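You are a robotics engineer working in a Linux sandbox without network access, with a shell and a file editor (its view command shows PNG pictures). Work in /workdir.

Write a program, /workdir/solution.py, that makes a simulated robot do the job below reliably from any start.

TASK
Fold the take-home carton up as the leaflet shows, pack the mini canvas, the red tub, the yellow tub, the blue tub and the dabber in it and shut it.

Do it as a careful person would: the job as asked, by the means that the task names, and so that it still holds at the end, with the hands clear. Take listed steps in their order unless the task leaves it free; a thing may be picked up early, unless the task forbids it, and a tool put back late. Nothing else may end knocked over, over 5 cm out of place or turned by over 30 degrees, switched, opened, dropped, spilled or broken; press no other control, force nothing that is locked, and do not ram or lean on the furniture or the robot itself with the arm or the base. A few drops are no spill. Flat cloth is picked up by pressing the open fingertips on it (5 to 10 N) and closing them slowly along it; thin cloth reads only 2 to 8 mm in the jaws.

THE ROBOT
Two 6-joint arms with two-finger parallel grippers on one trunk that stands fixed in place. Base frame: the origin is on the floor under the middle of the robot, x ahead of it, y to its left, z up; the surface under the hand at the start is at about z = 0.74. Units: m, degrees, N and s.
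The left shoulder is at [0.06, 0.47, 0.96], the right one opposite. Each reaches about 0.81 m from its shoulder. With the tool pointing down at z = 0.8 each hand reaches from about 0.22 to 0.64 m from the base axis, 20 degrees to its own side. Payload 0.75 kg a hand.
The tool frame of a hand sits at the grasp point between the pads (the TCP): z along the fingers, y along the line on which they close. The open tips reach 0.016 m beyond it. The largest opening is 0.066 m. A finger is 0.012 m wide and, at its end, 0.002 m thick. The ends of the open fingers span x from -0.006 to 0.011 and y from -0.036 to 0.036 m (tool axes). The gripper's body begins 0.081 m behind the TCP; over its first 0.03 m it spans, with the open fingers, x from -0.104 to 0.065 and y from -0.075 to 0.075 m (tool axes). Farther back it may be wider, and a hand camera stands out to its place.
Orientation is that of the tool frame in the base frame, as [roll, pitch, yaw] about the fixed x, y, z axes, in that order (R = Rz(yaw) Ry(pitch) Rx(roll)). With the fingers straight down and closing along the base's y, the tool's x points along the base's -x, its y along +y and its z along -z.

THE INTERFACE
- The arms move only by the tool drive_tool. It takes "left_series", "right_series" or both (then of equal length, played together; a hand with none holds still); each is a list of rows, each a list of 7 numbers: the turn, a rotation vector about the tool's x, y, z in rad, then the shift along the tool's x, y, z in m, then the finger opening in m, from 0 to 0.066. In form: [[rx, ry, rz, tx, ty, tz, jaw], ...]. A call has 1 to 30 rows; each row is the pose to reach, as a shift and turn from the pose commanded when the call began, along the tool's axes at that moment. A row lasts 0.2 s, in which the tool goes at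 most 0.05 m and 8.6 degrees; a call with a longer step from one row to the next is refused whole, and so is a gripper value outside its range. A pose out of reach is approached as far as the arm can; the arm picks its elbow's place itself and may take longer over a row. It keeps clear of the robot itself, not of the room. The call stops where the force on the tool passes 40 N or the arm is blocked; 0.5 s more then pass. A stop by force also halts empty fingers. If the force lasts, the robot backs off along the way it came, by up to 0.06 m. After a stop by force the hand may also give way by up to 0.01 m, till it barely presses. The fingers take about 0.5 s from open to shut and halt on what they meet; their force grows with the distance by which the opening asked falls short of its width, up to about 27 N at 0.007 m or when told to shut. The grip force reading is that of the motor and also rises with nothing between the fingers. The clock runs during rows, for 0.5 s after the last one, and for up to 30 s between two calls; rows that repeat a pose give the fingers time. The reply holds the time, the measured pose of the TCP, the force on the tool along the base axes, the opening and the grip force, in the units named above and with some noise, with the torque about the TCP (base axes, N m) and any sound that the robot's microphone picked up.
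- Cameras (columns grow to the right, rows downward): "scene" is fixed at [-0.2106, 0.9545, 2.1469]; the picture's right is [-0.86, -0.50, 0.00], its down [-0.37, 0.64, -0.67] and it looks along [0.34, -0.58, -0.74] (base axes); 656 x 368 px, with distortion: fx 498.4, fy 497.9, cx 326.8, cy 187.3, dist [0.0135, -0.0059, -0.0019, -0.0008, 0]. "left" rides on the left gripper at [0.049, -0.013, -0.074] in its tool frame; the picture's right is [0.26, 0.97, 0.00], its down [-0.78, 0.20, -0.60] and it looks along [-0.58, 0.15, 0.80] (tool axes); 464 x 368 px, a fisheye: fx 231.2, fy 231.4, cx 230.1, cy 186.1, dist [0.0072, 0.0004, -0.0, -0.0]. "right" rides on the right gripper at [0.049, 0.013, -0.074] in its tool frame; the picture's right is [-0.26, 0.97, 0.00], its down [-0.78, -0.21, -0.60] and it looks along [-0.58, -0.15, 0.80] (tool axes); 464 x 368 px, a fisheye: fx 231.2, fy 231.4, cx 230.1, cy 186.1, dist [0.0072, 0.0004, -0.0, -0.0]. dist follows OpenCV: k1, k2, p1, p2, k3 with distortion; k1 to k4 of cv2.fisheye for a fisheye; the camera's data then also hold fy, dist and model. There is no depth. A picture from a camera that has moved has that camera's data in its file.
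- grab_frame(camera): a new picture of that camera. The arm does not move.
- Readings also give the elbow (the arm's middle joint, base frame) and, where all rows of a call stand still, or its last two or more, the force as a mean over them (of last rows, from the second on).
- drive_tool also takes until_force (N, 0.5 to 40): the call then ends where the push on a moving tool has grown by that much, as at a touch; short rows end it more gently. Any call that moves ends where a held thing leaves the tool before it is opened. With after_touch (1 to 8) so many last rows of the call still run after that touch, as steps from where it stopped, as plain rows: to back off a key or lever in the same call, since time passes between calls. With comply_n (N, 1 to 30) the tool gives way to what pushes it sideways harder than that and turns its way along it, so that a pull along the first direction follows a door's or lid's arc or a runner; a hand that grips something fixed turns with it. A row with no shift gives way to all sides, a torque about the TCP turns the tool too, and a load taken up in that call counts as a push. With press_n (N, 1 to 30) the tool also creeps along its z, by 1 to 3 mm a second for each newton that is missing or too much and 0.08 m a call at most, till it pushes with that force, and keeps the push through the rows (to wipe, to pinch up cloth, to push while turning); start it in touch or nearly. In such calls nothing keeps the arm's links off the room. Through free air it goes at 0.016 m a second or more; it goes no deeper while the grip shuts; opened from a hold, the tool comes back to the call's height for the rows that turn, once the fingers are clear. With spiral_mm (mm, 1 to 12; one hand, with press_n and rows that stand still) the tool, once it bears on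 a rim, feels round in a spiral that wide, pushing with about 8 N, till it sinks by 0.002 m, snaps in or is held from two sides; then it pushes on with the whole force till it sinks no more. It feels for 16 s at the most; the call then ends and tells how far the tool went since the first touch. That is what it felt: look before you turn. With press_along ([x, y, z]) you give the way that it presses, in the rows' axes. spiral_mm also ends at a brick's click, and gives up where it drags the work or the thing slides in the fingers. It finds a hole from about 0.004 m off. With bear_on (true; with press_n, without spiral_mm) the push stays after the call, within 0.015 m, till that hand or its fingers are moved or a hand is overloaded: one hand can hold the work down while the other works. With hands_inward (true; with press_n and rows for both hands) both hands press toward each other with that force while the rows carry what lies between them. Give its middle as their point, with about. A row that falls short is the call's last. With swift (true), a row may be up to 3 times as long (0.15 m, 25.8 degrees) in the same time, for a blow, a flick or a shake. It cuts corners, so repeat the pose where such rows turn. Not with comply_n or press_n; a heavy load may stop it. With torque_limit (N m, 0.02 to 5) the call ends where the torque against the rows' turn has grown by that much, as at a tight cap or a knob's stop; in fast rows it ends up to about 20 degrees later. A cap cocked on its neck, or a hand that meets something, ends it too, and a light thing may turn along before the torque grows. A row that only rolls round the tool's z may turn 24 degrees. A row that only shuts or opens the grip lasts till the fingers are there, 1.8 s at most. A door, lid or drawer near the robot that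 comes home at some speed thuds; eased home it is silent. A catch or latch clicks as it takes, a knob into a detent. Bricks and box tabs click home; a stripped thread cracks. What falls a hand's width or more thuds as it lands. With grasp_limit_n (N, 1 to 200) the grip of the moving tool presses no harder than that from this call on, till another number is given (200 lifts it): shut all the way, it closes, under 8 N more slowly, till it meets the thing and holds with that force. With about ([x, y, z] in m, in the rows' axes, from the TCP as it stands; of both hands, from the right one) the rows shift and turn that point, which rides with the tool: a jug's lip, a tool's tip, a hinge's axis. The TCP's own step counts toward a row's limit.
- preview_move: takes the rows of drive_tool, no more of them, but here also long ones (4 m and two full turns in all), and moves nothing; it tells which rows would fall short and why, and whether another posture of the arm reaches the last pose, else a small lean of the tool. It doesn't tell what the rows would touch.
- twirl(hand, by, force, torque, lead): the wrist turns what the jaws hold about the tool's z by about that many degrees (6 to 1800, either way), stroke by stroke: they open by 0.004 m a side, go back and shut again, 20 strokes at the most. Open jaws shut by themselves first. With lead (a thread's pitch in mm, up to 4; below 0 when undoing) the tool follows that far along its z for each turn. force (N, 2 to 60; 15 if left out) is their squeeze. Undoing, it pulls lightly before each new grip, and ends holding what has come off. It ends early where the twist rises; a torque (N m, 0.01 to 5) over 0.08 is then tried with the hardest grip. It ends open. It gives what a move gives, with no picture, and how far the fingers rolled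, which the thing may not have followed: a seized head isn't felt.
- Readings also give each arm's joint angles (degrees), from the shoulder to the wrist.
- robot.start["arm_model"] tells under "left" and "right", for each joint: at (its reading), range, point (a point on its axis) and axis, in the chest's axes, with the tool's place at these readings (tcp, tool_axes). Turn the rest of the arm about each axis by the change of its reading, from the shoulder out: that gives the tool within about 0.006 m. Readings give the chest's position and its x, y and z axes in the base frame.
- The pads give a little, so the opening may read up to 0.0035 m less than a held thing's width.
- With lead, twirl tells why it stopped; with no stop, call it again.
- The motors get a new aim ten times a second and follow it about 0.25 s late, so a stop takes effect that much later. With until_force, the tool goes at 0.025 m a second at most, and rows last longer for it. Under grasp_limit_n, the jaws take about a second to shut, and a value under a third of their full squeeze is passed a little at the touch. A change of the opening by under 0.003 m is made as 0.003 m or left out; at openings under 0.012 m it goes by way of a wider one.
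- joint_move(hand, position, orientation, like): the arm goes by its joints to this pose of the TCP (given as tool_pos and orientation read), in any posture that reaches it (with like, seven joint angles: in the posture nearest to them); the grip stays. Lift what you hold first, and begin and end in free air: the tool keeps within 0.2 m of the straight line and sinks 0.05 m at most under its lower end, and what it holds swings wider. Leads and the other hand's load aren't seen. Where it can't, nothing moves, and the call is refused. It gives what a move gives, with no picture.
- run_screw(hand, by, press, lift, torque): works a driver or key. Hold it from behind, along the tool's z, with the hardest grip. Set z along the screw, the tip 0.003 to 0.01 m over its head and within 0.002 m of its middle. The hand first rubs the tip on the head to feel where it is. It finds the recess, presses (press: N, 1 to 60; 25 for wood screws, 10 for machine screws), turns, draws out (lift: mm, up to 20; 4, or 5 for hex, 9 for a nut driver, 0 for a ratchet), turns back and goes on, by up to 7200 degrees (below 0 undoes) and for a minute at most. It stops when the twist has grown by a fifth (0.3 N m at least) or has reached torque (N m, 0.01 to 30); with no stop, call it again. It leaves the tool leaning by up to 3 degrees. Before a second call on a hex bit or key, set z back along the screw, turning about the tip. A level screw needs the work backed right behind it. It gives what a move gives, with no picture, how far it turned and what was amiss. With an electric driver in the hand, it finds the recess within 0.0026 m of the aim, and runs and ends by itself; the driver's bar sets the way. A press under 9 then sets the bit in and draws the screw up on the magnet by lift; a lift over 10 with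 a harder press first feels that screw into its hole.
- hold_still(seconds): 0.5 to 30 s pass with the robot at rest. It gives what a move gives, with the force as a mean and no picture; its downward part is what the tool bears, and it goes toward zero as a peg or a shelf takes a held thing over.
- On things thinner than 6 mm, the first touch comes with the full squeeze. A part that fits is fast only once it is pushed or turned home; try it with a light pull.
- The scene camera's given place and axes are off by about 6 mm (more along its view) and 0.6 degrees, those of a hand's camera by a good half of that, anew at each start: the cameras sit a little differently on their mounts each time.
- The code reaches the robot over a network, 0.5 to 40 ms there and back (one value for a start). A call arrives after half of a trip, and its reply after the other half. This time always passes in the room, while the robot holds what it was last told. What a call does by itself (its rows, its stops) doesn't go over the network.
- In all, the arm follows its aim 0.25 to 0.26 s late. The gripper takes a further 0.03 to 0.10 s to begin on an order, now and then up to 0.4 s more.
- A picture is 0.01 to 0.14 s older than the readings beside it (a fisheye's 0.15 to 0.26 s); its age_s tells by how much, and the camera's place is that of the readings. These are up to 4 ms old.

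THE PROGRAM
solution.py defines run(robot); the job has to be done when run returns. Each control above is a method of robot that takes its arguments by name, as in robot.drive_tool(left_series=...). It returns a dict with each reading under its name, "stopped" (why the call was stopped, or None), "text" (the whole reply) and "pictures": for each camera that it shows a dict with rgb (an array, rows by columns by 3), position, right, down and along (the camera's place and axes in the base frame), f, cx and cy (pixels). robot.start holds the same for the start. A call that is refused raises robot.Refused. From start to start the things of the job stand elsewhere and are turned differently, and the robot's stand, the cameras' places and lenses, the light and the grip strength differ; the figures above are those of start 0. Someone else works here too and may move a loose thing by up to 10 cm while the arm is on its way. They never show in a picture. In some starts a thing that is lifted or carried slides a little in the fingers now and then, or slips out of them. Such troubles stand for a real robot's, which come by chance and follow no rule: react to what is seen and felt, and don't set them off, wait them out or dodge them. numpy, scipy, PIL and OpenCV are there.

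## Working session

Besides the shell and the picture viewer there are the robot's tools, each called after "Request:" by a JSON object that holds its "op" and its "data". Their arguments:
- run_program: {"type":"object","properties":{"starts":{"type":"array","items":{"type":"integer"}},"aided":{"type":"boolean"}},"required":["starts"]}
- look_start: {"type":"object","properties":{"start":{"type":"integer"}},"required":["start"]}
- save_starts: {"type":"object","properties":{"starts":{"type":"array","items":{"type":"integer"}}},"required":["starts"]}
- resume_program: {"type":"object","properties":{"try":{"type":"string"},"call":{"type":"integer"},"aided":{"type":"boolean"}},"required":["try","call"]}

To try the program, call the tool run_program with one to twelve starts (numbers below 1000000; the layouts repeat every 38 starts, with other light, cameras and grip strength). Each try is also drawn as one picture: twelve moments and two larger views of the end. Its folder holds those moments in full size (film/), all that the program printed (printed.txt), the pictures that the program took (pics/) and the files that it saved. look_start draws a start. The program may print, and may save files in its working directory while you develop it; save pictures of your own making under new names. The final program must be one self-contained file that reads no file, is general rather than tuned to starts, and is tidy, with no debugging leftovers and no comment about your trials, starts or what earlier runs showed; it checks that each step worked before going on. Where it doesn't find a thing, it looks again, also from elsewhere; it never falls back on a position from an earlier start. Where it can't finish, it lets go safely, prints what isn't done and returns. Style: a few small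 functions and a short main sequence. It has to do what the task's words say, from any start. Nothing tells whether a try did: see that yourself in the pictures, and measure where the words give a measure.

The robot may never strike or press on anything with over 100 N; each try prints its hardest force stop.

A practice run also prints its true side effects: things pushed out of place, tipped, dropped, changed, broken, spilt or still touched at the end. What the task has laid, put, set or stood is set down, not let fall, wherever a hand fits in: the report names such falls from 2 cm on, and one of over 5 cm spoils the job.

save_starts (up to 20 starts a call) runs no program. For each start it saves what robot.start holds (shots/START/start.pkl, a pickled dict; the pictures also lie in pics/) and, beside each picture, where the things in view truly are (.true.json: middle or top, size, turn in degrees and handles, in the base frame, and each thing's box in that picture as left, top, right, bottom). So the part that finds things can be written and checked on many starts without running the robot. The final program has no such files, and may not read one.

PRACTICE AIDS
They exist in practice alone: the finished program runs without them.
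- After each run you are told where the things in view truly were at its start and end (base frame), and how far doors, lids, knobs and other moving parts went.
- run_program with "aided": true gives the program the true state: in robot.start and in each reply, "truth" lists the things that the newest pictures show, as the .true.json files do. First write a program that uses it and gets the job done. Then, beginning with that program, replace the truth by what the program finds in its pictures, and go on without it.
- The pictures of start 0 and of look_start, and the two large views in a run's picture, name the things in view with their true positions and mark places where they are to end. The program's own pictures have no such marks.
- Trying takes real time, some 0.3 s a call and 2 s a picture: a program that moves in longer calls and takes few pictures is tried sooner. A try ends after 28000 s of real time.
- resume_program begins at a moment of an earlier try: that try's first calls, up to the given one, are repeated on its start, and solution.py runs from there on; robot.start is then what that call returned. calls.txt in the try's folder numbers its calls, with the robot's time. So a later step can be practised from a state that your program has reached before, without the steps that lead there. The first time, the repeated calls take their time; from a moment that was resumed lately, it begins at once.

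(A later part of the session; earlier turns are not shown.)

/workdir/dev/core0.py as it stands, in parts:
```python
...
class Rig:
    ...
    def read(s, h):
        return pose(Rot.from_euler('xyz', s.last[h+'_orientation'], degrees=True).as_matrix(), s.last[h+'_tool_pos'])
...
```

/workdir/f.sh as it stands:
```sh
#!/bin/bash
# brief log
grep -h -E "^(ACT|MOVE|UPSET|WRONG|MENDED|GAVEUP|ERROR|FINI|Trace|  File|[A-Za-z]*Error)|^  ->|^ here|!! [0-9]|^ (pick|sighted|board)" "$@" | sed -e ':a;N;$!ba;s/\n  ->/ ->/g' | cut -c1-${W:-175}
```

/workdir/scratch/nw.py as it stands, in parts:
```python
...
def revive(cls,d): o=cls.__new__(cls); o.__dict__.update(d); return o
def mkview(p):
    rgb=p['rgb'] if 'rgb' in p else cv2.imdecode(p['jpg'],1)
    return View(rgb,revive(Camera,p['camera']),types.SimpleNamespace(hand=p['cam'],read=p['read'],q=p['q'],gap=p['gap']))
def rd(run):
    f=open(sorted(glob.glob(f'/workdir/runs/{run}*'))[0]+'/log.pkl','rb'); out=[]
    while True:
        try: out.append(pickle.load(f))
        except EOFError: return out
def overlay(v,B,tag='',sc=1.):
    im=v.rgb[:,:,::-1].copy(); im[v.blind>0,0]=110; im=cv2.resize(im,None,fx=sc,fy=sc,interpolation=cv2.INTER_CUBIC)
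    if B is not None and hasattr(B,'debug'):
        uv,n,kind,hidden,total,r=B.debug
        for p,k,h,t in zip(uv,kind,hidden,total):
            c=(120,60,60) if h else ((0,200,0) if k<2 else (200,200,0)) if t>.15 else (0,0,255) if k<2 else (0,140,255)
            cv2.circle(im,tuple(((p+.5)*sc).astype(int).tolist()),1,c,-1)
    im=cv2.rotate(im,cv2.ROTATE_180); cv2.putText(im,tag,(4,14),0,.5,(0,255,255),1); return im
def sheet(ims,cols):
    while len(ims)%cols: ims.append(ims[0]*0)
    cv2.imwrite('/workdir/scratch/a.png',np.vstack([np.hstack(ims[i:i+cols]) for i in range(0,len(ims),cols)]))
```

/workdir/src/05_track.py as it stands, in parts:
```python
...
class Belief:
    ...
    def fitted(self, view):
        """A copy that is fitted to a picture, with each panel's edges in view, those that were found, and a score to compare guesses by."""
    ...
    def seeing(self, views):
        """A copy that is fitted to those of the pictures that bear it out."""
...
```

```bash
cd /workdir; for s in 1 4 7 ; do echo "=== $s"; W=130 ./f.sh runs/038_start$s/log.txt | grep -v '^ here\|^ board' | sed 's/stopped in row . //; s/the force on the tool passed its limit/F/; s/(the readings.*//' | grep -v '!! .*F at'; done
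```

```text
=== 1
ACT sideR tip_up 11.9 -> 28 t=26 [ 0.442 -0.074] 19 sideR=7(8)
MOVE slide [ 0.395 -0.075] 0 -> 39 t=39 [ 0.398 -0.072] 1
ACT sideR scoop 8.6 -> 57 t=60 [ 0.402 -0.074] -1 sideR=45(44)
ACT sideR lay 11.1 -> 76 t=83 [ 0.398 -0.077] -1 sideR=84(85) fearR=-15(-15) bearR=-8(-15)
ACT sideL rock 5.5 -> 91 t=100 [ 0.392 -0.071] -1 sideL=11(12)
ACT sideL scoop 4.4 -> 110 t=122 [ 0.401 -0.074] -1 sideL=44(45)
ACT sideL lay 7.5
WRONG 127 {'fearL': 34, 'bearL': 35} -> 127 t=142 [ 0.406 -0.078] -1 inner=5(-0) sideL=90(89) fearL=-37(-35) bearL=-35(-35)
ACT fearR fold_ear 5.1 -> 144 t=164 [ 0.41  -0.083] -1 fearR=84(83) bearR=-14(-15)
MOVE carry [ 0.385 -0.09 ] 10 -> 154 t=184 [ 0.387 -0.085] 10
MOVE carry [ 0.385 -0.09 ] 10 -> 164 t=204 [ 0.388 -0.089] 11 sideL=86(87)
ACT fearL fold_ear 4.7 -> 181 t=225 [ 0.388 -0.09 ] 12 fearL=82(83)
ACT bearR fold_ear 9.1 -> 199 t=249 [ 0.384 -0.091] 12 sideR=78(78) bearR=96(96)
MOVE carry [ 0.405 -0.07 ] -10 -> 209 t=276 [ 0.4   -0.073] -10
ACT bearL fold_ear 4.8 -> 229 t=300 [ 0.402 -0.076] -11 bearL=97(97)
ACT front rock 9.7 -> 245 t=319 [ 0.404 -0.079] -11 front=9(10) sideL=82(82)
ACT front roll_front 10.0
UPSET 261 (right hand): F at 40 N 
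ACT front roll_front -2.8
UPSET 280 (right hand): F at 46 N 
ACT front roll_front -2.7
WRONG 289 {'inner': 20}
   !! 304 (right hand): the held thing left the tool; 
UPSET 304 (right hand): the held thing left the tool; the commanded pose is now the measured one
WRONG 310 {'inner': -45} -> 310 t=418 [ 0.424 -0.043] -10 front=80(90) top=74(70) inner=108(108)
MOVE carry [ 0.385 -0.17 ] 0
WRONG 320 {'top': 20} -> 320 t=436 [ 0.388 -0.168] 0 front=90(90) top=70(70) inner=90(108) sideR=89(88) fearR=90(nan)
ACT wingL tip_up 10.5 -> 337 t=453 [ 0.388 -0.167] -2 top=90(nan)
ACT wingL tip_up 8.4 -> 356 t=472 [ 0.397 -0.153] 6 wingL=6(6)
MOVE carry [ 0.385 -0.17 ] 0 -> 366 t=485 [ 0.386 -0.169] 1 top=88(70) inner=88(105)
ACT wingL scoop 5.0
UPSET 374 (left hand): F at 40 N 
WRONG 380 {'front': 40, 'top': 37, 'inner': 28} -> 380 t=500 [ 0.384 -0.162] 0 front=53(53) top=53(53) inner=62(62)
ACT wingL scoop 6.3
UPSET 390 (left hand): F at 40 N 
WRONG 396 {'front': 40, 'top': 38, 'inner': 28} -> 396 t=519 [ 0.384 -0.158] -1
ACT wingL scoop 7.7
UPSET 404 (left hand): F at 40 N 
WRONG 410 {'front': 40, 'top': 37, 'inner': 28} -> 410 t=536 [ 0.388 -0.153] -1
ACT wingL scoop 7.9
UPSET 418 (left hand): F at 42 N 
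WRONG 424 {'front': 39, 'top': 37, 'inner': 27} -> 424 t=552 [ 0.389 -0.152] -1 wingL=13(6)
ACT wingL tip_up 9.7 -> 441 t=573 [ 0.392 -0.157] -2 front=89(nan) top=90(nan) inner=90(nan) wingL=4(5)
ACT wingL scoop 2.2
WRONG 444 {'inner': 27}
UPSET 450 (left hand): F at 40 N 
WRONG 456 {'front': 40, 'top': 37, 'inner': 28} -> 456 t=591 [ 0.388 -0.15 ] -2 front=52(52) top=53(53) inner=62(62) wingL=10(5)
ACT wingL tip_up 5.8 -> 475 t=612 [ 0.393 -0.157] -5 front=89(nan) top=90(nan) inner=90(nan) wingL=4(5)
ACT wingL scoop 2.1
WRONG 478 {'inner': 27}
UPSET 483 (left hand): F at 40 N 
WRONG 489 {'front': 40, 'top': 37, 'inner': 28} -> 489 t=627 [ 0.393 -0.152] -5 front=52(52) top=53(53) inner=62(62)
MOVE carry [ 0.385 -0.17 ] 0
WRONG 499 {'front': 40, 'top': 38, 'inner': 29} -> 499 t=642 [ 0.384 -0.165] 0 fearR=90(84)
ACT wingL tip_up 8.2 -> 516 t=659 [ 0.387 -0.173] -5 front=89(nan) top=90(nan) inner=90(nan)
ACT wingL scoop 2.5
WRONG 519 {'inner': 27}
UPSET 525 (left hand): F at 40 N 
WRONG 531 {'front': 40, 'top': 38, 'inner': 29} -> 531 t=676 [ 0.385 -0.17 ] -5 front=52(52) top=53(53) inner=62(62) fearR=90(84)
MOVE carry [ 0.385 -0.17 ] 0
WRONG 541 {'front': 39, 'top': 38, 'inner': 29} -> 541 t=691 [ 0.393 -0.174] 1 fearR=90(84)
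ACT wingL tip_up 8.1 -> 558 t=708 [ 0.391 -0.178] -1 front=91(nan) top=90(nan) inner=90(nan)
ACT wingL scoop 8.7
WRONG 561 {'inner': 29}
UPSET 566 (left hand): F at 40 N 
WRONG 572 {'front': 39, 'top': 37, 'inner': 28} -> 572 t=723 [ 0.387 -0.16 ] -1 front=52(52) top=53(52) inner=61(61) fearR=90(84)
GAVEUP the wings failed time after time
=== 4
MOVE slide [ 0.395 -0.075] 10 -> 17 t=16 [ 0.392 -0.076] 9
ACT sideR tip_up 8.4 -> 37 t=36 [ 0.406 -0.077] 12 sideR=8(8)
MOVE slide [ 0.375 -0.075] 10 -> 48 t=50 [ 0.383 -0.066] 9
ACT sideR scoop 4.5 -> 67 t=72 [ 0.385 -0.072] 8 sideR=47(46)
ACT sideR lay 5.9
WRONG 86 {'fearR': 28, 'bearR': 22} -> 86 t=96 [ 0.381 -0.076] 7 sideR=86(87) fearR=-31(-30) bearR=-31(-30)
ACT sideL scoop 3.3 -> 103 t=116 [ 0.393 -0.074] 9 sideL=39(40)
ACT sideL lay 5.8
WRONG 121 {'fearL': 35, 'bearL': 30} -> 121 t=138 [ 0.393 -0.076] 9 sideL=92(90) fearL=-38(-37) bearL=-38(-38)
ACT fearR fold_ear 4.7 -> 138 t=160 [ 0.394 -0.075] 9 inner=4(0) fearR=81(81)
ACT fearL fold_ear 1.5 -> 155 t=182 [ 0.394 -0.074] 11 sideL=83(84) fearL=82(82)
ACT bearR fold_ear 7.5 -> 174 t=204 [ 0.392 -0.075] 10 bearR=97(96)
ACT bearL fold_ear -2.3
   !! 175 left hand out of reach: row 5 (row 5: the arm would meet the robot's body; short by 0.005 m and 0.0 degrees)
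UPSET 175 a pose was out of reach -> 181 t=225 [ 0.394 -0.076] 10
ACT bearL fold_ear -2.3
UPSET 182 a pose was out of reach -> 188 t=243 [ 0.395 -0.076] 10
MOVE carry [ 0.425 -0.11 ] 10 -> 198 t=271 [ 0.427 -0.109] 11
ACT bearL fold_ear -2.8
UPSET 204 a pose was out of reach -> 210 t=298 [ 0.424 -0.113] 10
ACT bearL fold_ear -2.6
UPSET 216 a pose was out of reach -> 222 t=323 [ 0.424 -0.116] 8 sideL=79(80)
ACT bearL fold_ear -7.2
UPSET 228 a pose was out of reach -> 234 t=349 [ 0.421 -0.115] 8 bearL=-32(-31)
MOVE carry [ 0.405 -0.11 ] 10 -> 244 t=375 [ 0.408 -0.109] 10
ACT bearL fold_ear -5.6
UPSET 251 a pose was out of reach -> 257 t=401 [ 0.407 -0.113] 8
ACT bearL fold_ear -7.7
UPSET 258 a pose was out of reach -> 264 t=420 [ 0.408 -0.112] 9
ACT bearL fold_ear -4.4
UPSET 270 a pose was out of reach -> 276 t=441 [ 0.404 -0.113] 7
ACT bearL fold_ear -6.1
UPSET 284 a pose was out of reach -> 290 t=465 [ 0.402 -0.114] 8
ACT bearL fold_ear -6.1
UPSET 291 a pose was out of reach -> 297 t=483 [ 0.402 -0.113] 8
ACT bearL fold_ear -6.2
UPSET 298 a pose was out of reach -> 304 t=504 [ 0.403 -0.113] 8
ACT bearL fold_ear -6.3
UPSET 305 a pose was out of reach -> 311 t=523 [ 0.403 -0.113] 8
ACT bearL fold_ear -6.3
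UPSET 312 a pose was out of reach -> 318 t=541 [ 0.403 -0.112] 8
ACT bearL fold_ear -6.3
UPSET 319 a pose was out of reach -> 325 t=558 [ 0.403 -0.112] 8
GAVEUP the ears failed time after time
=== 7
ACT sideR tip_up 12.1 -> 25 t=22 [ 0.473 -0.062] 31
MOVE slide [ 0.375 -0.015] 0 -> 36 t=42 [ 0.381 -0.011] 0 sideR=6(7)
ACT sideR scoop 5.4 -> 52 t=62 [ 0.373 -0.015] -3 sideR=45(43)
ACT sideR lay 6.3 -> 71 t=85 [ 0.366 -0.02 ] -4 sideR=84(85) fearR=-14(-14) bearR=-8(-14)
MOVE carry [ 0.395 -0.035] 0 -> 81 t=99 [ 0.394 -0.034] 0 bearR=-8(-14)
ACT sideL rock 9.3 -> 97 t=119 [ 0.39  -0.031] 1 sideL=13(13) bearR=-12(nan)
ACT sideL scoop 4.1 -> 114 t=139 [ 0.399 -0.035] 1 sideL=43(43)
ACT sideL lay 5.7 -> 130 t=159 [ 0.398 -0.05 ] 1 inner=4(-0) sideL=84(85) fearL=-14(-14) bearL=-8(-14)
ACT fearR fold_ear 7.3 -> 147 t=178 [ 0.403 -0.051] 0 bearL=-1(-14) sideR=80(81) fearR=82(81)
MOVE carry [ 0.405 -0.03 ] 10 -> 157 t=198 [ 0.399 -0.031] 9 bearL=-3(-14)
ACT fearL fold_ear 5.1 -> 174 t=219 [ 0.4   -0.027] 11 sideL=79(80) fearL=82(81) bearL=-4(-14)
ACT bearR fold_ear 10.0 -> 194 t=244 [ 0.397 -0.027] 12 bearR=97(97)
MOVE carry [ 0.405 -0.03 ] -10 -> 204 t=268 [ 0.403 -0.033] -11 bearL=-4(-14)
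ACT bearL fold_ear 7.2 -> 222 t=293 [ 0.404 -0.034] -11 bearL=97(96) wingL=5(1)
ACT front rock 13.0 -> 238 t=313 [ 0.405 -0.033] -10 front=10(11) sideL=71(76)
ACT front roll_front 8.0
UPSET 254 (right hand): F at 42 N 
WRONG 260 {'top': 33, 'inner': 43} -> 260 t=340 [0.41  0.017] -9 front=71(53) top=27(27)
ACT front roll_front -6.3
WRONG 287 {'top': 42, 'inner': 37} -> 287 t=382 [0.411 0.007] -11 front=56(41) top=21(21) inner=-1(-1) sideL=76(76)
ACT front roll_front -4.7 -> 314 t=422 [0.414 0.009] -11 front=40(41) top=16(20)
ACT front roll_front 2.2
UPSET 328 (right hand): F at 40 N 
WRONG 334 {'top': 30, 'inner': 44} -> 334 t=449 [0.417 0.019] -11 front=70(54) top=31(31)
ACT front roll_front -6.1 -> 360 t=489 [0.418 0.019] -12 front=18(16) top=15(25) inner=5(-0)
ACT front roll_front 4.9
UPSET 374 (right hand): F at 40 N 
ACT front roll_front -3.1
UPSET 393 (right hand): F at 43 N 
ACT front roll_front -1.8
   !! 424 heard: click, click -> 433 t=598 [0.448 0.05 ] -5 front=90(89) top=90(87) inner=91(92) sideL=89(89) fearL=90(90) sideR=8
MOVE carry [ 0.385 -0.15 ] 0 -> 443 t=617 [ 0.387 -0.147] 0 fearR=90(nan)
ACT wingL scoop 7.6 -> 456 t=630 [ 0.387 -0.145] 0 wingL=0(1)
ACT wingL tip_up 9.7 -> 476 t=651 [ 0.411 -0.134] 4 wingR=5(1)
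ACT wingL scoop 6.0 -> 492 t=668 [ 0.407 -0.134] -2 wingL=6(7)
ACT wingL scoop 8.3
UPSET 502 (left hand): F at 43 N 
ACT wingL tip_up 5.6 -> 524 t=703 [ 0.406 -0.128] -1
MOVE carry [ 0.385 -0.13 ] 0 -> 534 t=721 [ 0.386 -0.128] 0
MOVE carry [ 0.385 -0.15 ] 0 -> 544 t=734 [ 0.383 -0.147] 0
ACT wingL scoop 0.3 -> 560 t=753 [ 0.382 -0.143] -6 wingL=15(14) wingR=0(0)
MOVE carry [ 0.385 -0.13 ] 0 -> 570 t=771 [ 0.386 -0.131] 0 flap=-0(nan)
ACT wingL scoop 8.8 -> 585 t=788 [ 0.386 -0.126] -6 wingL=29(28)
ACT wingL scoop 12.0 -> 598 t=801 [ 0.39  -0.121] -8
MOVE carry [ 0.385 -0.15 ] 0 -> 608 t=815 [ 0.382 -0.147] 0
ACT wingL scoop 6.2 -> 624 t=834 [ 0.386 -0.139] -2 wingL=40(40)
ACT wingL lay 6.0 -> 640 t=853 [ 0.391 -0.133] -2 wingL=90(94)
MOVE carry [ 0.365 -0.15 ] 0 -> 650 t=869 [ 0.367 -0.148] 0
ACT wingR rock 7.1 -> 664 t=888 [ 0.372 -0.142] 6
ACT wingR rock 5.7 -> 679 t=906 [ 0.371 -0.131] 6 wingR=6(9)
ACT wingR scoop 9.8 -> 692 t=920 [ 0.372 -0.128] 4
ACT wingR scoop 9.2 -> 708 t=937 [ 0.384 -0.118] 9 wingR=44(42)
ACT wingR lay 2.9 -> 724 t=959 [ 0.387 -0.112] 12 wingL=95(94) wingR=102(100)
ACT flap scoop 7.9 -> 739 t=976 [ 0.393 -0.109] 12 flap=4(4)
ACT flap scoop 8.5 -> 755 t=994 [ 0.389 -0.113] 11 flap=16(17)
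ACT flap scoop 7.6 -> 770 t=1012 [ 0.391 -0.118] 12 flap=48(46)
MOVE carry [ 0.385 -0.085] 0 -> 780 t=1026 [ 0.388 -0.087] 0
ACT back lift_lid 7.0 -> 793 t=1043 [ 0.396 -0.087] 1 back=5(nan) wingL=90(91)
ACT back raise_back 5.8 -> 808 t=1068 [ 0.401 -0.073] 1 back=25(nan) lid=20(nan)
ACT back raise_back 6.5 -> 823 t=1091 [ 0.394 -0.077] 1 back=39(nan) lid=3(nan) wingR=98(nan)
ACT mini canvas search 4
 sighted mini canvas -0.03 [0.4375 0.46   0.746 ] -48 true [0.42, -0.318, 0.754] 61.0
 sighted mini canvas 0.59 [ 0.3975 -0.3225  0.746 ] 60 true [0.42, -0.318, 0.754] 61.0
 sighted red tub 0.53 [0.565 0.54  0.746] 0 true [0.57, 0.556, 0.756] 117.0
 sighted red tub -0.04 [ 0.4075 -0.3475  0.746 ] 0 true [0.57, 0.556, 0.756] 117.0
 sighted yellow tub 0.54 [0.5025 0.51   0.746 ] 0 true [0.505, 0.523, 0.756] 157.0
 sighted yellow tub -0.04 [ 0.385  -0.3575  0.746 ] 0 true [0.505, 0.523, 0.756] 157.0
 sighted blue tub 0.49 [0.4375 0.48   0.746 ] 0 true [0.441, 0.49, 0.756] -163.0
 sighted blue tub -0.05 [ 0.2625 -0.5225  0.74  ] 0 true [0.441, 0.49, 0.756] -163.0
 sighted dabber 0.15 [0.395  0.4475 0.746 ] 126 true [0.518, -0.379, 0.754] 151.0
 sighted dabber 0.62 [ 0.495 -0.385  0.746] 150 true [0.518, -0.379, 0.754] 151.0 -> 826 t=1097 [ 0.394 -0.077] 1
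ACT mini canvas pick 14.4
 pick mini canvas right lean 0 take 14.2 put 14.4
 sighted mini canvas 0.68 [ 0.3995 -0.3245  0.746 ] 60 true [0.42, -0.318, 0.754] 61.0
 sighted mini canvas 0.59 [ 0.4015 -0.3265  0.746 ] 60 true [0.42, -0.318, 0.754] 61.0 -> 835 t=1111 [ 0.394 -0.077] 1
ACT mini canvas place 4
 sighted mini canvas 0.67 [ 0.3633 -0.1175  0.7428] 6 true [0.38, -0.114, 0.751] 3.0 -> 844 t=1121 [ 0.395 -0.078] 1
ACT red tub pick 7.3
 pick red tub left lean -27 take 14.0 put 10.0
 sighted red tub 0.58 [0.569 0.54  0.746] 0 true [0.57, 0.556, 0.756] 117.0
 sighted red tub 0.59 [0.571 0.54  0.746] 0 true [0.57, 0.556, 0.756] 117.0 -> 853 t=1132 [ 0.395 -0.078] 1
ACT red tub place 4
 sighted red tub 0.53 [ 0.388  -0.0664  0.7428] 0 true [0.402, -0.056, 0.753] -13.0 -> 862 t=1142 [ 0.397 -0.079] 1
ACT yellow tub pick 8.9
 pick yellow tub left lean -15 take 13.5 put 10.4
 sighted yellow tub 0.56 [0.5005 0.51   0.746 ] 0 true [0.505, 0.523, 0.756] 157.0
 sighted yellow tub 0.58 [0.5025 0.512  0.746 ] 0 true [0.505, 0.523, 0.756] 157.0 -> 871 t=1155 [ 0.397 -0.079] 1
ACT yellow tub place 4
 sighted yellow tub 0.49 [ 0.3607 -0.0271  0.7428] 0 true [0.373, -0.021, 0.753] 30.0 -> 880 t=1164 [ 0.397 -0.079] 1
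ACT blue tub pick 8.4
 pick blue tub left lean -15 take 14.1 put 9.9
 sighted blue tub 0.55 [0.4335 0.476  0.746 ] 0 true [0.441, 0.49, 0.756] -163.0
 sighted blue tub 0.57 [0.4355 0.478  0.746 ] 0 true [0.441, 0.49, 0.756] -163.0 -> 889 t=1177 [ 0.397 -0.079] 1
ACT blue tub place 4
 sighted blue tub 0.52 [ 0.4155 -0.0233  0.7428] 0 true [0.43, -0.019, 0.753] 168.0 -> 898 t=1187 [ 0.397 -0.079] 1
ACT dabber pick 13.8
 pick dabber right lean 0 take 14.8 put 13.8
 sighted dabber 0.56 [ 0.501 -0.385  0.746] 150 true [0.518, -0.379, 0.754] 151.0
 sighted dabber 0.54 [ 0.503 -0.386  0.746] 150 true [0.518, -0.379, 0.754] 151.0 -> 907 t=1199 [ 0.397 -0.079] 1
ACT dabber place 4
 sighted dabber 0.44 [ 0.4441 -0.1075  0.7428] -90 true [0.458, -0.105, 0.751] -91.0 -> 916 t=1209 [ 0.397 -0.079] 1
ACT lid shut 14.3
WRONG 948 {'flap': 100} -> 948 t=1249 [ 0.4   -0.075] 1 back=74(58) lid=69(58) flap=-44(-44) bearL=89(89) bearR=90(nan) wingR=90(9
FINISHED
```

```bash
cd /workdir; for s in 8 9 11 14 15 ; do echo "=== $s"; W=130 ./f.sh runs/038_start$s/log.txt | grep -v '^ here\|^ board' | sed 's/stopped in row . //; s/the force on the tool passed its limit/F/; s/(the readings.*//' | grep -v '!! .*F at'; done
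```

```text
=== 8
MOVE slide [ 0.395 -0.075] 0 -> 17 t=14 [ 0.378 -0.056] -4
MOVE slide [ 0.395 -0.075] 0 -> 28 t=25 [ 0.398 -0.075] 0
ACT sideR tip_up 8.2 -> 45 t=41 [ 0.397 -0.074] 0
ACT sideR tip_up 6.2 -> 64 t=61 [ 0.399 -0.077] -1
ACT sideR scoop 9.8 -> 79 t=76 [ 0.407 -0.081] -2
ACT sideR tip_up 7.7 -> 100 t=98 [ 0.411 -0.085] -1 inner=4(nan) sideR=6(6)
ACT sideR scoop 8.2 -> 117 t=117 [ 0.409 -0.088] -3 sideR=44(43)
ACT sideR lay 10.2
WRONG 136 {'fearR': 23} -> 136 t=142 [ 0.412 -0.095] -3 sideR=85(86) fearR=-26(-25) bearR=-8(-25)
ACT sideL rock 12.2 -> 152 t=162 [ 0.409 -0.092] -2 sideL=5(7) bearR=-8(-25)
ACT sideL scoop 7.4 -> 169 t=184 [ 0.415 -0.096] -1 sideL=47(48) bearR=-8(-25)
ACT sideL lay 10.9
WRONG 186 {'fearL': 36, 'bearL': 29} -> 186 t=204 [ 0.413 -0.099] -1 inner=7(0) sideL=92(90) fearL=-38(-37) bearL=-37(-37) bearR=-
ACT fearR fold_ear 5.0 -> 205 t=225 [ 0.414 -0.1  ] -1 inner=7(0) sideR=79(81) fearR=82(82) bearR=-9(-25)
ACT fearL fold_ear -1.0
WRONG 221 {'fearL': -121} -> 221 t=260 [ 0.409 -0.1  ] 0 inner=8(0) sideL=81(82) fearL=83(83)
MOVE carry [ 0.385 -0.07 ] 0 -> 231 t=277 [ 0.387 -0.072] -1
ACT bearR fold_ear 2.9 -> 250 t=301 [ 0.388 -0.073] -1 bearR=96(97)
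MOVE carry [ 0.405 -0.07 ] -10 -> 260 t=332 [ 0.404 -0.07 ] -10 inner=6(0)
ACT bearL fold_ear 4.8 -> 279 t=356 [ 0.403 -0.073] -12 bearL=99(97) sideR=85(nan)
ACT front rock 9.7 -> 295 t=378 [ 0.407 -0.075] -12 front=9(10) inner=8(0)
ACT front roll_front 9.3 -> 326 t=413 [ 0.405 -0.072] -12 front=4(6) inner=3(-1) sideL=85(nan)
ACT front rock 9.3 -> 343 t=435 [ 0.406 -0.073] -11 front=10(11)
ACT front roll_front 9.3 -> 373 t=472 [ 0.407 -0.072] -12 front=5(7)
ACT front roll_front 6.6
   !! 394 (right hand): the held thing left the tool; 
UPSET 394 (right hand): the held thing left the tool; the commanded pose is now the measured one -> 400 t=507 [ 0
ACT wingL scoop 3.7
UPSET 410 (left hand): F at 41 N 
ACT wingL scoop 3.8
UPSET 426 (left hand): F at 40 N 
MOVE carry [ 0.385 -0.17 ] 0 -> 442 t=560 [ 0.383 -0.171] 0 top=91(79) inner=91(100)
ACT wingL tip_up 8.8 -> 461 t=579 [ 0.405 -0.162] 4
ACT wingL tip_up 13.0 -> 481 t=600 [ 0.418 -0.152] 10 wingL=8(6)
MOVE carry [ 0.385 -0.17 ] 0 -> 491 t=615 [ 0.384 -0.165] 0 top=90(80) inner=90(99)
ACT wingL scoop 3.4 -> 507 t=634 [ 0.383 -0.156] -6 front=86(nan) wingL=16(15)
ACT wingL scoop 10.6
UPSET 518 (left hand): F at 45 N 
ACT wingL scoop 1.9
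UPSET 532 (left hand): F at 42 N 
ACT wingL scoop 3.4
UPSET 546 (left hand): F at 43 N 
MOVE carry [ 0.385 -0.17 ] 0 -> 562 t=705 [ 0.387 -0.165] -2 front=91(90) top=91(80) inner=92(99)
ACT wingL scoop 10.0
UPSET 570 (left hand): F at 42 N 
ACT wingL scoop 9.0
UPSET 584 (left hand): F at 40 N 
MOVE carry [ 0.385 -0.17 ] 0 -> 600 t=755 [ 0.384 -0.166] -1 top=90(80) inner=90(99)
ACT wingL scoop 3.3
UPSET 608 (left hand): F at 40 N 
ACT wingL scoop 8.6
UPSET 623 (left hand): F at 40 N 
ACT wingL scoop 8.6
UPSET 637 (left hand): F at 40 N 
ACT wingL scoop 3.2
UPSET 651 (left hand): F at 43 N 
GAVEUP the wings failed time after time
=== 9
ACT sideR tip_up 13.9 -> 24 t=21 [ 0.425 -0.072] 36
ACT sideR tip_up 13.2 -> 43 t=40 [ 0.427 -0.073] 37
MOVE slide [ 0.395 -0.075] 0 -> 54 t=55 [ 0.406 -0.07 ] -1
ACT sideR scoop 8.2 -> 69 t=72 [ 0.405 -0.074] -3
ACT sideR tip_up 9.3 -> 89 t=95 [ 0.408 -0.078] -2 sideR=8(8)
ACT sideR scoop 8.3 -> 106 t=114 [ 0.411 -0.082] -3 sideR=40(45)
ACT sideR lay 10.2
UPSET 121 (left hand): F at 40 N 
ACT sideL rock 12.1 -> 141 t=161 [ 0.416 -0.084] -1 bearR=-17(-17)
ACT sideL scoop 8.6 -> 156 t=180 [ 0.431 -0.092] 0 sideL=7(9)
ACT sideL scoop 8.6 -> 172 t=198 [ 0.426 -0.097] 2
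ACT sideL scoop 7.3 -> 187 t=218 [ 0.425 -0.1  ] 6
ACT sideL rock 6.7 -> 203 t=240 [ 0.415 -0.103] 5 inner=4(-0) bearL=5(1)
ACT sideL scoop 10.9 -> 218 t=259 [ 0.435 -0.105] 10 sideL=11(12)
ACT sideL rock 5.8 -> 232 t=277 [ 0.428 -0.112] 9
ACT sideL scoop 10.6 -> 250 t=297 [ 0.45  -0.117] 13 sideL=38(38)
ACT sideL scoop 11.0 -> 265 t=314 [ 0.464 -0.122] 13
ACT sideL scoop 6.3 -> 281 t=334 [ 0.478 -0.126] 13
ACT sideL lay 7.8
WRONG 298 {'fearL': 30, 'bearL': 27} -> 298 t=358 [ 0.47  -0.132] 13 sideL=89(89) fearL=-36(-35) bearL=-35(-35)
MOVE carry [ 0.385 -0.07 ] 0 -> 308 t=374 [ 0.386 -0.069] 0 inner=6(0)
ACT fearR fold_ear 9.7
UPSET 328 the carton does not look as expected
   !! 332 heard: thud
GAVEUP the carton can't be made out
=== 11
ACT sideR tip_up 4.4 -> 28 t=26 [ 0.385 -0.123] 2 sideL=11(12) sideR=8(7)
ACT sideR scoop 8.5 -> 45 t=46 [ 0.391 -0.133] 0 sideR=45(44)
ACT sideR lay 10.4
WRONG 62 {'fearR': 37, 'bearR': 29} -> 62 t=66 [ 0.392 -0.135] -1 sideR=89(89) fearR=-37(-36) bearR=-37(-36)
ACT sideL scoop 4.5 -> 79 t=88 [ 0.399 -0.138] -1 sideL=44(44)
ACT sideL lay 9.0
WRONG 96 {'fearL': 33, 'bearL': 25} -> 96 t=108 [ 0.397 -0.14 ] -2 sideL=91(89) fearL=-36(-33) bearL=-33(-33)
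ACT fearR fold_ear 2.8 -> 116 t=131 [ 0.399 -0.137] -3 sideR=83(82) fearR=88(88)
ACT fearL fold_ear 2.7 -> 133 t=152 [ 0.399 -0.139] -1 inner=4(0) sideL=84(83) fearL=83(82)
MOVE carry [ 0.365 -0.09 ] 10 -> 143 t=171 [ 0.369 -0.089] 10
ACT bearR fold_ear 7.3
UPSET 147 (right hand): F at 40 N 
ACT bearR fold_ear 7.8
   !! 160 (left hand): the held thing left the tool; 
UPSET 160 (left hand): the held thing left the tool; the commanded pose is now the measured one -> 166 t=200 [ 0.
MOVE carry [ 0.405 -0.09 ] -10 -> 176 t=220 [ 0.408 -0.088] -9
ACT bearL fold_ear 4.7 -> 194 t=244 [ 0.409 -0.083] -10 flap=4(nan) bearL=98(98)
ACT front rock 9.2 -> 209 t=264 [ 0.407 -0.083] -10 front=6(6)
ACT front roll_front 9.5
WRONG 212 {'bearR': 100}
UPSET 224 (right hand): F at 42 N 
ACT front roll_front -3.4 -> 257 t=331 [ 0.409 -0.065] -10 front=40(41) top=18(19) inner=3(2)
ACT front roll_front 3.2
UPSET 270 (right hand): F at 44 N 
ACT front roll_front -2.1
WRONG 298 {'top': 27, 'mm': 20} -> 301 t=397 [ 0.415 -0.06 ] -11 front=52(53) top=10(8) inner=-1(1)
ACT front roll_front 2.2
UPSET 314 (right hand): F at 44 N 
WRONG 320 {'top': 47, 'inner': 56} -> 320 t=419 [ 0.428 -0.052] -11 front=62(56) top=24(24) sideL=73(72)
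ACT front roll_front -4.3
UPSET 333 (right hand): F at 40 N 
ACT front roll_front -5.6
UPSET 352 (right hand): F at 43 N 
WRONG 358 {'top': 32, 'inner': 55} -> 358 t=486 [ 0.446 -0.041] -9 front=65(57) top=31(31) sideL=82(81)
ACT front roll_front -6.2
UPSET 371 (right hand): F at 44 N 
ACT front roll_front -2.9
WRONG 400 {'front': -39, 'inner': -53}
   !! 404 heard: click, click -> 408 t=558 [ 0.451 -0.04 ] -9 front=89(90) top=92(80) inner=96(99) sideL=89(90) fearL=91(90) sideR
MOVE carry [ 0.385 -0.17 ] 0
UPSET 418 the carton does not look as expected -> 427 t=582 [ 0.534 -0.028] 5 top=90(80) inner=90(99)
MOVE carry [ 0.385 -0.17 ] 0 -> 437 t=598 [ 0.39  -0.169] 0 top=90(80) inner=90(99) bearL=96(86)
ACT wingL tip_up 10.3 -> 453 t=613 [ 0.387 -0.17 ] -3 bearL=87(86)
ACT wingL tip_up 6.3 -> 474 t=634 [ 0.397 -0.156] 6 wingL=6(5)
MOVE carry [ 0.385 -0.17 ] 0 -> 484 t=647 [ 0.383 -0.166] 0 top=90(80) inner=90(99)
ACT wingL scoop 5.7 -> 499 t=664 [ 0.379 -0.161] -5 top=90(80)
ACT wingL scoop 11.2
UPSET 508 (left hand): F at 44 N 
ACT wingL scoop 10.9
UPSET 522 (left hand): F at 40 N 
ACT wingL scoop 10.6 -> 543 t=720 [ 0.388 -0.147] -12
MOVE carry [ 0.385 -0.17 ] 0 -> 553 t=735 [ 0.386 -0.172] -1 top=89(80) inner=90(99)
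ACT wingL tip_up 7.3 -> 570 t=750 [ 0.39  -0.178] -5 wingL=2(5)
MOVE carry [ 0.385 -0.17 ] 0 -> 580 t=763 [ 0.387 -0.17 ] 0 top=89(80) inner=90(99)
ACT wingL scoop 8.1 -> 595 t=780 [ 0.388 -0.167] -3 wingL=7(7)
ACT wingL tip_up 1.7 -> 614 t=800 [ 0.404 -0.158] -2
ACT wingL scoop 11.0 -> 632 t=822 [ 0.408 -0.152] -4 top=90(80)
MOVE carry [ 0.385 -0.17 ] 0 -> 642 t=836 [ 0.384 -0.169] 0 top=89(80) inner=89(99)
ACT wingL tip_up 8.2 -> 661 t=856 [ 0.395 -0.161] 5
MOVE carry [ 0.385 -0.17 ] -10 -> 671 t=872 [ 0.387 -0.167] -10 top=90(80) inner=90(99)
ACT wingL scoop 4.6
UPSET 679 (left hand): F at 43 N 
MOVE carry [ 0.385 -0.17 ] 0 -> 695 t=901 [ 0.384 -0.169] -1 top=91(80) inner=92(99)
ACT wingL tip_up 8.1 -> 714 t=920 [ 0.407 -0.158] 3 wingL=3(6)
ACT wingL scoop 7.9 -> 730 t=939 [ 0.416 -0.159] 0 wingL=18(16)
GAVEUP the wings failed time after time
=== 14
MOVE slide [ 0.395 -0.075] 0 -> 17 t=16 [ 0.39  -0.077] 0
ACT sideR tip_up 3.9 -> 37 t=36 [ 0.395 -0.081] 1
ACT sideR scoop 8.9 -> 52 t=53 [ 0.396 -0.088] -3 sideR=5(5)
ACT sideR scoop 8.8 -> 69 t=74 [ 0.397 -0.09 ] -6 sideR=40(40)
ACT sideR lay 10.4
WRONG 88 {'fearR': 23, 'bearR': 24} -> 88 t=97 [ 0.396 -0.095] -7 sideR=87(88) fearR=-33(-32) bearR=-32(-32)
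ACT sideL rock 12.2 -> 105 t=119 [ 0.391 -0.092] -6 sideL=9(9)
ACT sideL scoop 2.7 -> 122 t=140 [ 0.399 -0.096] -5 sideL=44(45)
ACT sideL lay 6.8 -> 139 t=163 [ 0.392 -0.099] -6 inner=4(nan) sideL=88(85) fearL=-16(-14) bearL=-8(-14)
ACT fearR fold_ear 5.5 -> 155 t=181 [ 0.395 -0.102] -7 fearR=84(84)
MOVE carry [ 0.385 -0.09 ] 10 -> 165 t=205 [ 0.385 -0.091] 9 sideL=83(84)
ACT fearL fold_ear 4.7
WRONG 182 {'fearL': -96} -> 182 t=226 [ 0.384 -0.095] 9 sideL=78(80) fearL=83(83) bearL=-14(-14)
ACT bearR fold_ear 5.5 -> 201 t=249 [ 0.379 -0.095] 10 sideR=82(82) bearR=97(97)
MOVE carry [ 0.405 -0.07 ] -10 -> 211 t=276 [ 0.403 -0.07 ] -11
ACT bearL fold_ear 6.8 -> 230 t=300 [ 0.406 -0.071] -12 bearL=97(97)
ACT front rock 12.5 -> 246 t=319 [ 0.409 -0.076] -12 front=8(9)
ACT front roll_front 9.0
UPSET 261 (right hand): F at 40 N 
ACT front roll_front -4.1
   !! 285 (right hand): the held thing left the tool; 
UPSET 285 (right hand): the held thing left the tool; the commanded pose is now the measured one -> 291 t=385 [ 0
MOVE carry [ 0.385 -0.17 ] 0 -> 301 t=400 [ 0.381 -0.168] 0 top=90(80) inner=90(99) sideL=91(89)
ACT wingL tip_up 11.0 -> 320 t=421 [ 0.404 -0.157] 3 wingL=4(5) wingR=4(1)
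ACT wingL scoop 7.3 -> 336 t=440 [ 0.406 -0.159] 0 wingL=14(12)
ACT wingL scoop 6.8
UPSET 344 (left hand): F at 42 N 
ACT wingL scoop 6.0
UPSET 358 (left hand): F at 40 N 
ACT wingL tip_up 4.6 -> 383 t=494 [ 0.419 -0.141] 2 wingL=6(7)
ACT wingL scoop 6.4
UPSET 392 (left hand): F at 44 N 
ACT wingL tip_up 11.2 -> 415 t=530 [ 0.424 -0.136] 2
ACT wingL scoop 2.7 -> 430 t=550 [ 0.42  -0.135] -5 wingL=11(10)
MOVE carry [ 0.385 -0.17 ] 0
   !! 436 heard: click, click -> 440 t=564 [ 0.385 -0.167] -1 top=91(80) inner=92(99)
ACT wingL tip_up 5.4 -> 458 t=582 [ 0.409 -0.159] 4 wingL=6(7) wingR=-1(1)
ACT wingL scoop 7.9
UPSET 467 (left hand): F at 40 N 
ACT wingL tip_up 10.6 -> 493 t=620 [ 0.418 -0.154] 3
MOVE carry [ 0.385 -0.19 ] -10 -> 503 t=638 [ 0.386 -0.186] -10 top=90(80) inner=90(99)
ACT wingL scoop 6.0
UPSET 512 (left hand): F at 44 N 
MOVE carry [ 0.385 -0.17 ] 0 -> 528 t=670 [ 0.39  -0.172] 0 top=89(80) inner=89(99) sideL=87(89)
ACT wingL tip_up 5.0 -> 545 t=686 [ 0.401 -0.153] 8 wingL=11(6)
MOVE carry [ 0.385 -0.17 ] 0 -> 555 t=702 [ 0.384 -0.171] -1 top=89(80) inner=89(99)
ACT wingL scoop 6.1 -> 572 t=721 [ 0.387 -0.161] -5 wingL=27(14)
GAVEUP the wings failed time after time
=== 15
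ACT sideR tip_up 9.8 -> 28 t=25 [ 0.422 -0.081] 5 sideR=7(7)
MOVE slide [ 0.395 -0.075] 0 -> 39 t=38 [ 0.401 -0.074] -1
ACT sideR scoop 8.4 -> 56 t=56 [ 0.408 -0.077] -3 sideR=47(44)
ACT sideR lay 8.6 -> 74 t=77 [ 0.415 -0.079] -2 sideR=85(83) fearR=-11(-10) bearR=-8(-10)
ACT sideL rock 11.3 -> 90 t=98 [ 0.413 -0.076] -1 sideL=4(11) bearL=5(1)
ACT sideL scoop 13.0 -> 107 t=118 [ 0.423 -0.082] -1 sideL=46(46)
ACT sideL lay 9.4
UPSET 122 (left hand): F at 40 N 
ACT fearR fold_ear 5.3
UPSET 143 the carton does not look as expected -> 149 t=169 [ 0.369 -0.104] 4 sideR=61(nan) fearR=-1(-2)
ACT fearR fold_ear 11.9
WRONG 152 {'sideR': 30}
UPSET 153 (left hand): F at 40 N 
ACT fearR fold_ear 10.3
UPSET 166 (right hand): F at 43 N 
ACT fearR fold_ear 10.8
UPSET 178 (right hand): F at 44 N 
ACT fearR fold_ear 6.7
UPSET 192 (right hand): F at 48 N 
ACT fearR fold_ear 6.0
UPSET 204 (right hand): F at 43 N 
MOVE carry [ 0.385 -0.07 ] 0 -> 220 t=256 [ 0.389 -0.073] -1
ACT fearR fold_ear 9.6
UPSET 224 (left hand): F at 40 N 
ACT fearR fold_ear 9.4
UPSET 236 (right hand): F at 47 N 
ACT fearR fold_ear 8.3
UPSET 250 (right hand): F at 42 N 
ACT fearR fold_ear 9.5
UPSET 262 (right hand): F at 44 N 
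ACT fearR fold_ear 2.0
UPSET 276 (right hand): F at 44 N 
ACT fearR fold_ear 6.6
UPSET 290 (right hand): F at 43 N 
ACT fearR fold_ear 2.4
UPSET 304 (right hand): F at 40 N 
MOVE carry [ 0.385 -0.07 ] 0 -> 320 t=373 [ 0.386 -0.074] -1
ACT fearR fold_ear 9.1
UPSET 324 (left hand): F at 40 N 
GAVEUP the ears failed time after time
```

```bash
cd /workdir; cat > seg.sh <<'E'
#!/bin/bash
# seg.sh run from to: the log between two marks
awk -v a=$2 -v b=$3 '/^== mark/{on=($3>=a && $3<b)} on' runs/$1/log.txt | sed 's/stopped in row . //; s/the force on the tool passed its limit/F/; s/(the readings.*//; s/np.float64//g' | grep -v '^UPSET.*F at\|^== mark' | cut -c1-${W:-170}
E
chmod +x seg.sh; ./seg.sh 038_start8 442 570; ./seg.sh 038_start13 128 150
```

```text
ACT wingL tip_up 8.8
 stances wingR l along 290 lean 0 tilt -7 side -1 score 10.8; wingL r along 185 lean -15 tilt 15 side -1 score 12.3;
 see 445 lr 0.80 0.75x75 0.80x190 mm+8
 see 447 l 0.76 0.76x75 mm+8
 see 450 l 0.51 0.51x60 
 #453 edge | l [99 289  4] e[3 -1 1] F[7 -2 6] gap 62.5/3 | hold 23 | wingL=-0 | [0.388, -0.172, 0.742] -2.0 0
 #454 tip | l [91 304  4] e[-5 13 -13] F[20 -5 -2] gap 63.0/5 | hold 26 | sideR=89 | [0.399, -0.165, 0.742] 2.0 0
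 #455 tip | l [81 311 51] e[-3 21 -21] F[19 -3 -1] gap 63.0/5 | hold 27 | wingL=12 wingR=2 | [0.401, -0.161, 0.762] 4.0 13
 #456 tip | l [59 314 102] e[3 23 -18] F[17 -1 1] gap 63.0/5 | hold 27 | wingL=25 | [0.395, -0.16, 0.785] 4.0 29
 see 461 lr 0.87 0.79x96 0.87x184 wingL-4 mm+16
  -> 461 t=579 [ 0.405 -0.162] 4
ACT wingL tip_up 13.0
 stances wingR l along 290 lean 0 tilt -7 side -1 score 13.0; wingL r along 185 lean 0 tilt 0 side 1 score 13.3;
 see 464 lr 0.87 0.78x76 0.87x206 mm+14
 see 467 l 0.88 0.88x75 mm+14
 see 470 l 0.84 0.84x59 mm+14
 #473 edge | l [97 287  3] e[0 -2 1] F[2 4 4] gap 62.5/3 | hold 19 | wingL=0 wingR=-1 | [0.422, -0.159, 0.742] 4.0 0
 #474 tip | l [89 300  3] e[-7  9 -13] F[19 -6 -2] gap 62.8/4 | hold 23 | | [0.43, -0.152, 0.742] 8.0 0
 #475 tip | l [79 305 52] e[-5 14 -19] F[18 -4 -1] gap 63.0/5 | hold 24 | wingL=12 | [0.431, -0.149, 0.763] 9.0 14
 #476 tip | l [56 310 101] e[-2 19 -18] F[16 -3 2] gap 63.0/5 | hold 21 | wingL=26 wingR=3 | [0.427, -0.147, 0.785] 11.0 29
 see 481 lr 0.89 0.85x83 0.89x260 mm+18
  -> 481 t=600 [ 0.418 -0.152] 10 wingL=8(6)
 here -1.1; (0,0,0) 4.8
MOVE carry [ 0.385 -0.17 ] 0
 stances sideR r along 20 lean 8 tilt 0 side -1 score 14.3;
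 see 483 r 0.82 0.82x130 top+10 inner-10 mm+14
 see 491 lr 0.88 0.86x39 0.88x183 top+10 inner-9 mm+16
  -> 491 t=615 [ 0.384 -0.165] 0 top=90(80) inner=90(99)
ACT wingL scoop 3.4
 stances wingL l along 255 lean 8 tilt -7 side -1 score 3.4; wingL r along 160 lean -15 tilt 0 side -1 score 10.5;
 see 494 lr 0.79 0.76x178 0.79x329 mm+14
 see 497 l 0.44 0.44x179 mm+16
 #500 edge | l [-92 248  6] e[4 -1 2] F[-13  5  7] gap 63.0/5 | hold 26 | wingL=6 wingR=1 | [0.4, -0.156, 0.742] 1.0 0
 #501 scoop | l [-88 254 14] e[3 4 -6] F[-9 -1 -7] gap 62.5/3 | hold 21 | wingL=17 | [0.396, -0.154, 0.742] -1.0 0
 #502 scoop | l [-84 257 18] e[-13  6 -14] F[-15 11  1] gap 62.8/4 | hold 24 | wingL=23 | [0.393, -0.152, 0.742] -2.0 0
 #503 scoop | l [-62 257 27] e[-10  6 -6] F[-20 16  5] gap 63.5/6 | hold 24 | wingL=39 | [0.394, -0.157, 0.742] -5.0 0
 see 507 lr 0.84 0.85x227 0.84x466 mm+12
  -> 507 t=634 [ 0.383 -0.156] -6 front=86(nan) wingL=16(15)
ACT wingL scoop 10.6
 stances wingL l along 255 lean 8 tilt -7 side 1 score 10.6; wingL r along 160 lean -15 tilt 0 side -1 score 13.1;
 see 510 lr 0.86 0.90x59 0.86x222 mm+13
 see 515 l 0.21 0.21x58 mm+14
 see 524 lr 0.91 0.93x125 0.91x314 top+10 inner-10 mm+14
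  -> 524 t=653 [ 0.383 -0.157] -6 top=90(80) inner=89(99)
ACT wingL scoop 1.9
 stances wingL l along 255 lean 16 tilt -7 side 1 score 1.9; wingL r along 180 lean -30 tilt 0 side -1 score 11.0;
 see 527 lr 0.87 0.92x62 0.87x170 mm+14
 see 529 l 0.01 0.01x62 mm+19
 see 538 lr 0.90 0.92x125 0.90x317 top+10 inner-10 mm+16
  -> 538 t=671 [ 0.384 -0.153] -7 top=90(80) inner=89(99)
ACT wingL scoop 3.4
 stances wingL l along 270 lean 8 tilt -7 side 1 score 3.4; wingL r along 160 lean -15 tilt 0 side -1 score 11.6;
 see 541 lr 0.86 0.90x56 0.86x205 mm+14
 see 543 l 0.00 0.00x56 mm+19
 see 552 lr 0.91 0.93x127 0.91x313 top+10 inner-10 mm+15
  -> 552 t=688 [ 0.389 -0.147] -7 top=89(80) inner=89(99)
 here 1.0; (0,0,0) 6.3
MOVE carry [ 0.385 -0.17 ] 0
 stances sideR r along 20 lean 8 tilt 0 side 1 score 13.8;
 see 554 r 0.74 0.74x147 top+10 inner-10 mm+14
 see 562 lr 0.81 0.84x36 0.81x218 top+11 inner-7 mm+15
  -> 562 t=705 [ 0.387 -0.165] -2 front=91(90) top=91(80) inner=92(99)
ACT wingL scoop 10.0
 stances wingL l along 255 lean 8 tilt -7 side -1 score 10.0; wingL r along 160 lean -15 tilt 0 side -1 score 12.3;
 see 565 lr 0.79 0.79x188 0.79x341 mm+16
 see 567 l 0.36 0.36x188 mm+20
 see 576 lr 0.92 0.93x123 0.92x315 top+10 inner-10 mm+17
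  -> 576 t=720 [ 0.39  -0.164] -2 top=90(80) inner=89(99)
ACT sideR lay 12.2
 stances sideR r along -60 lean 8 tilt -10 side 1 score 12.2; sideR l along 40 lean -30 tilt 15 side -1 score 12.7;
 see 131 rl 0.85 0.85x117 0.85x240 
 see 136 r 0.51 0.51x131 mm+10
 #139 lay | r [111 -57 34] e[-2 -2 2] F[13 5 -3] gap 0.0/18 | hold 29 | sideR=78 | [0.406, -0.121, 0.741] -5.0 0
 #140 lay | r [78 -58 36] e[-1 -3 -1] F[11 5 -5] gap 0.0/18 | hold 28 | sideR=120 | [0.406, -0.121, 0.741] -5.0 0
 #141 lay | r [69 -55 26] e[13 -0 9] F[8 -0 14] gap 0.0/18 | hold 27 | sideR=139 fearR=-8 bearR=-8 | [0.406, -0.121, 0.741] -5.0 0
 #142 lay | r [66 -55 24] e[10 -0 7] F[14 4 11] gap 0.0/19 | hold 29 | sideR=144 fearR=-19 bearR=-19 | [0.406, -0.121, 0.741] -5.0 0
 see 147 lr 0.43 0.43x282 0.33x147 sideL-6 sideR-20 fearR+4 bearR+4
UPSET 147 the carton does not look as expected
 see 153 lr 0.18 0.31x23 0.15x172 back+82 sideL-4 sideR+42 fearR+4 bearR+8 mm+31 yaw-96
   !! 154 heard: thud
 see 156 lr 0.08 0.08x82 0.07x154 mm+471 yaw-62
 see 159 lr 0.13 0.00x0 0.13x134 mm+423
 see 162 lr 0.09 0.00x0 0.09x113 mm+399 yaw-41
GAVEUP the carton can't be made out
```

```bash
cd /workdir; ls runs/038_start8 runs/038_start8/film | head -40; ls runs/038_start8/pics | wc -l; sed -n 525,534p runs/038_start8/calls.txt | cut -c1-220; cat > scratch/looks.py <<'E'
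exec(open('/workdir/scratch/nw.py').read())
run=sys.argv[1]; ns=[int(a) for a in sys.argv[2:]]; ims=[]
for e in rd(run):
    if e['n'] in ns:
        vs=[mkview(p) for p in e['pics']]
        best=max((revive(Belief,b).seeing(vs) for b in e['beliefs']),key=lambda b:b.score)
        for v in vs:
            B=best.fitted(v); ims.append(overlay(v,B,f"{e['n']} {v.hand} {B.share:.2f}"))
sheet(ims,3)
E
python3 scratch/looks.py 038_start8 527 529 565 567
```

```text
runs/038_start8:
calls.txt
film
film.png
log.pkl
log.txt
pics
printed.txt
solution.py
states.pkl

runs/038_start8/film:
00_0s.png
01_33s.png
02_69s.png
03_92s.png
04_133s.png
05_189s.png
06_273s.png
07_404s.png
08_560s.png
09_659s.png
10_776s.png
11_828s.png
402
525 659.3 s drive_tool
526 659.5 s grab_frame
527 659.6 s grab_frame
528 661.8 s drive_tool
529 662.0 s grab_frame
530 663.6 s drive_tool
531 664.3 s drive_tool
532 665.3 s drive_tool
533 667.3 s drive_tool
534 668.0 s joint_move
```

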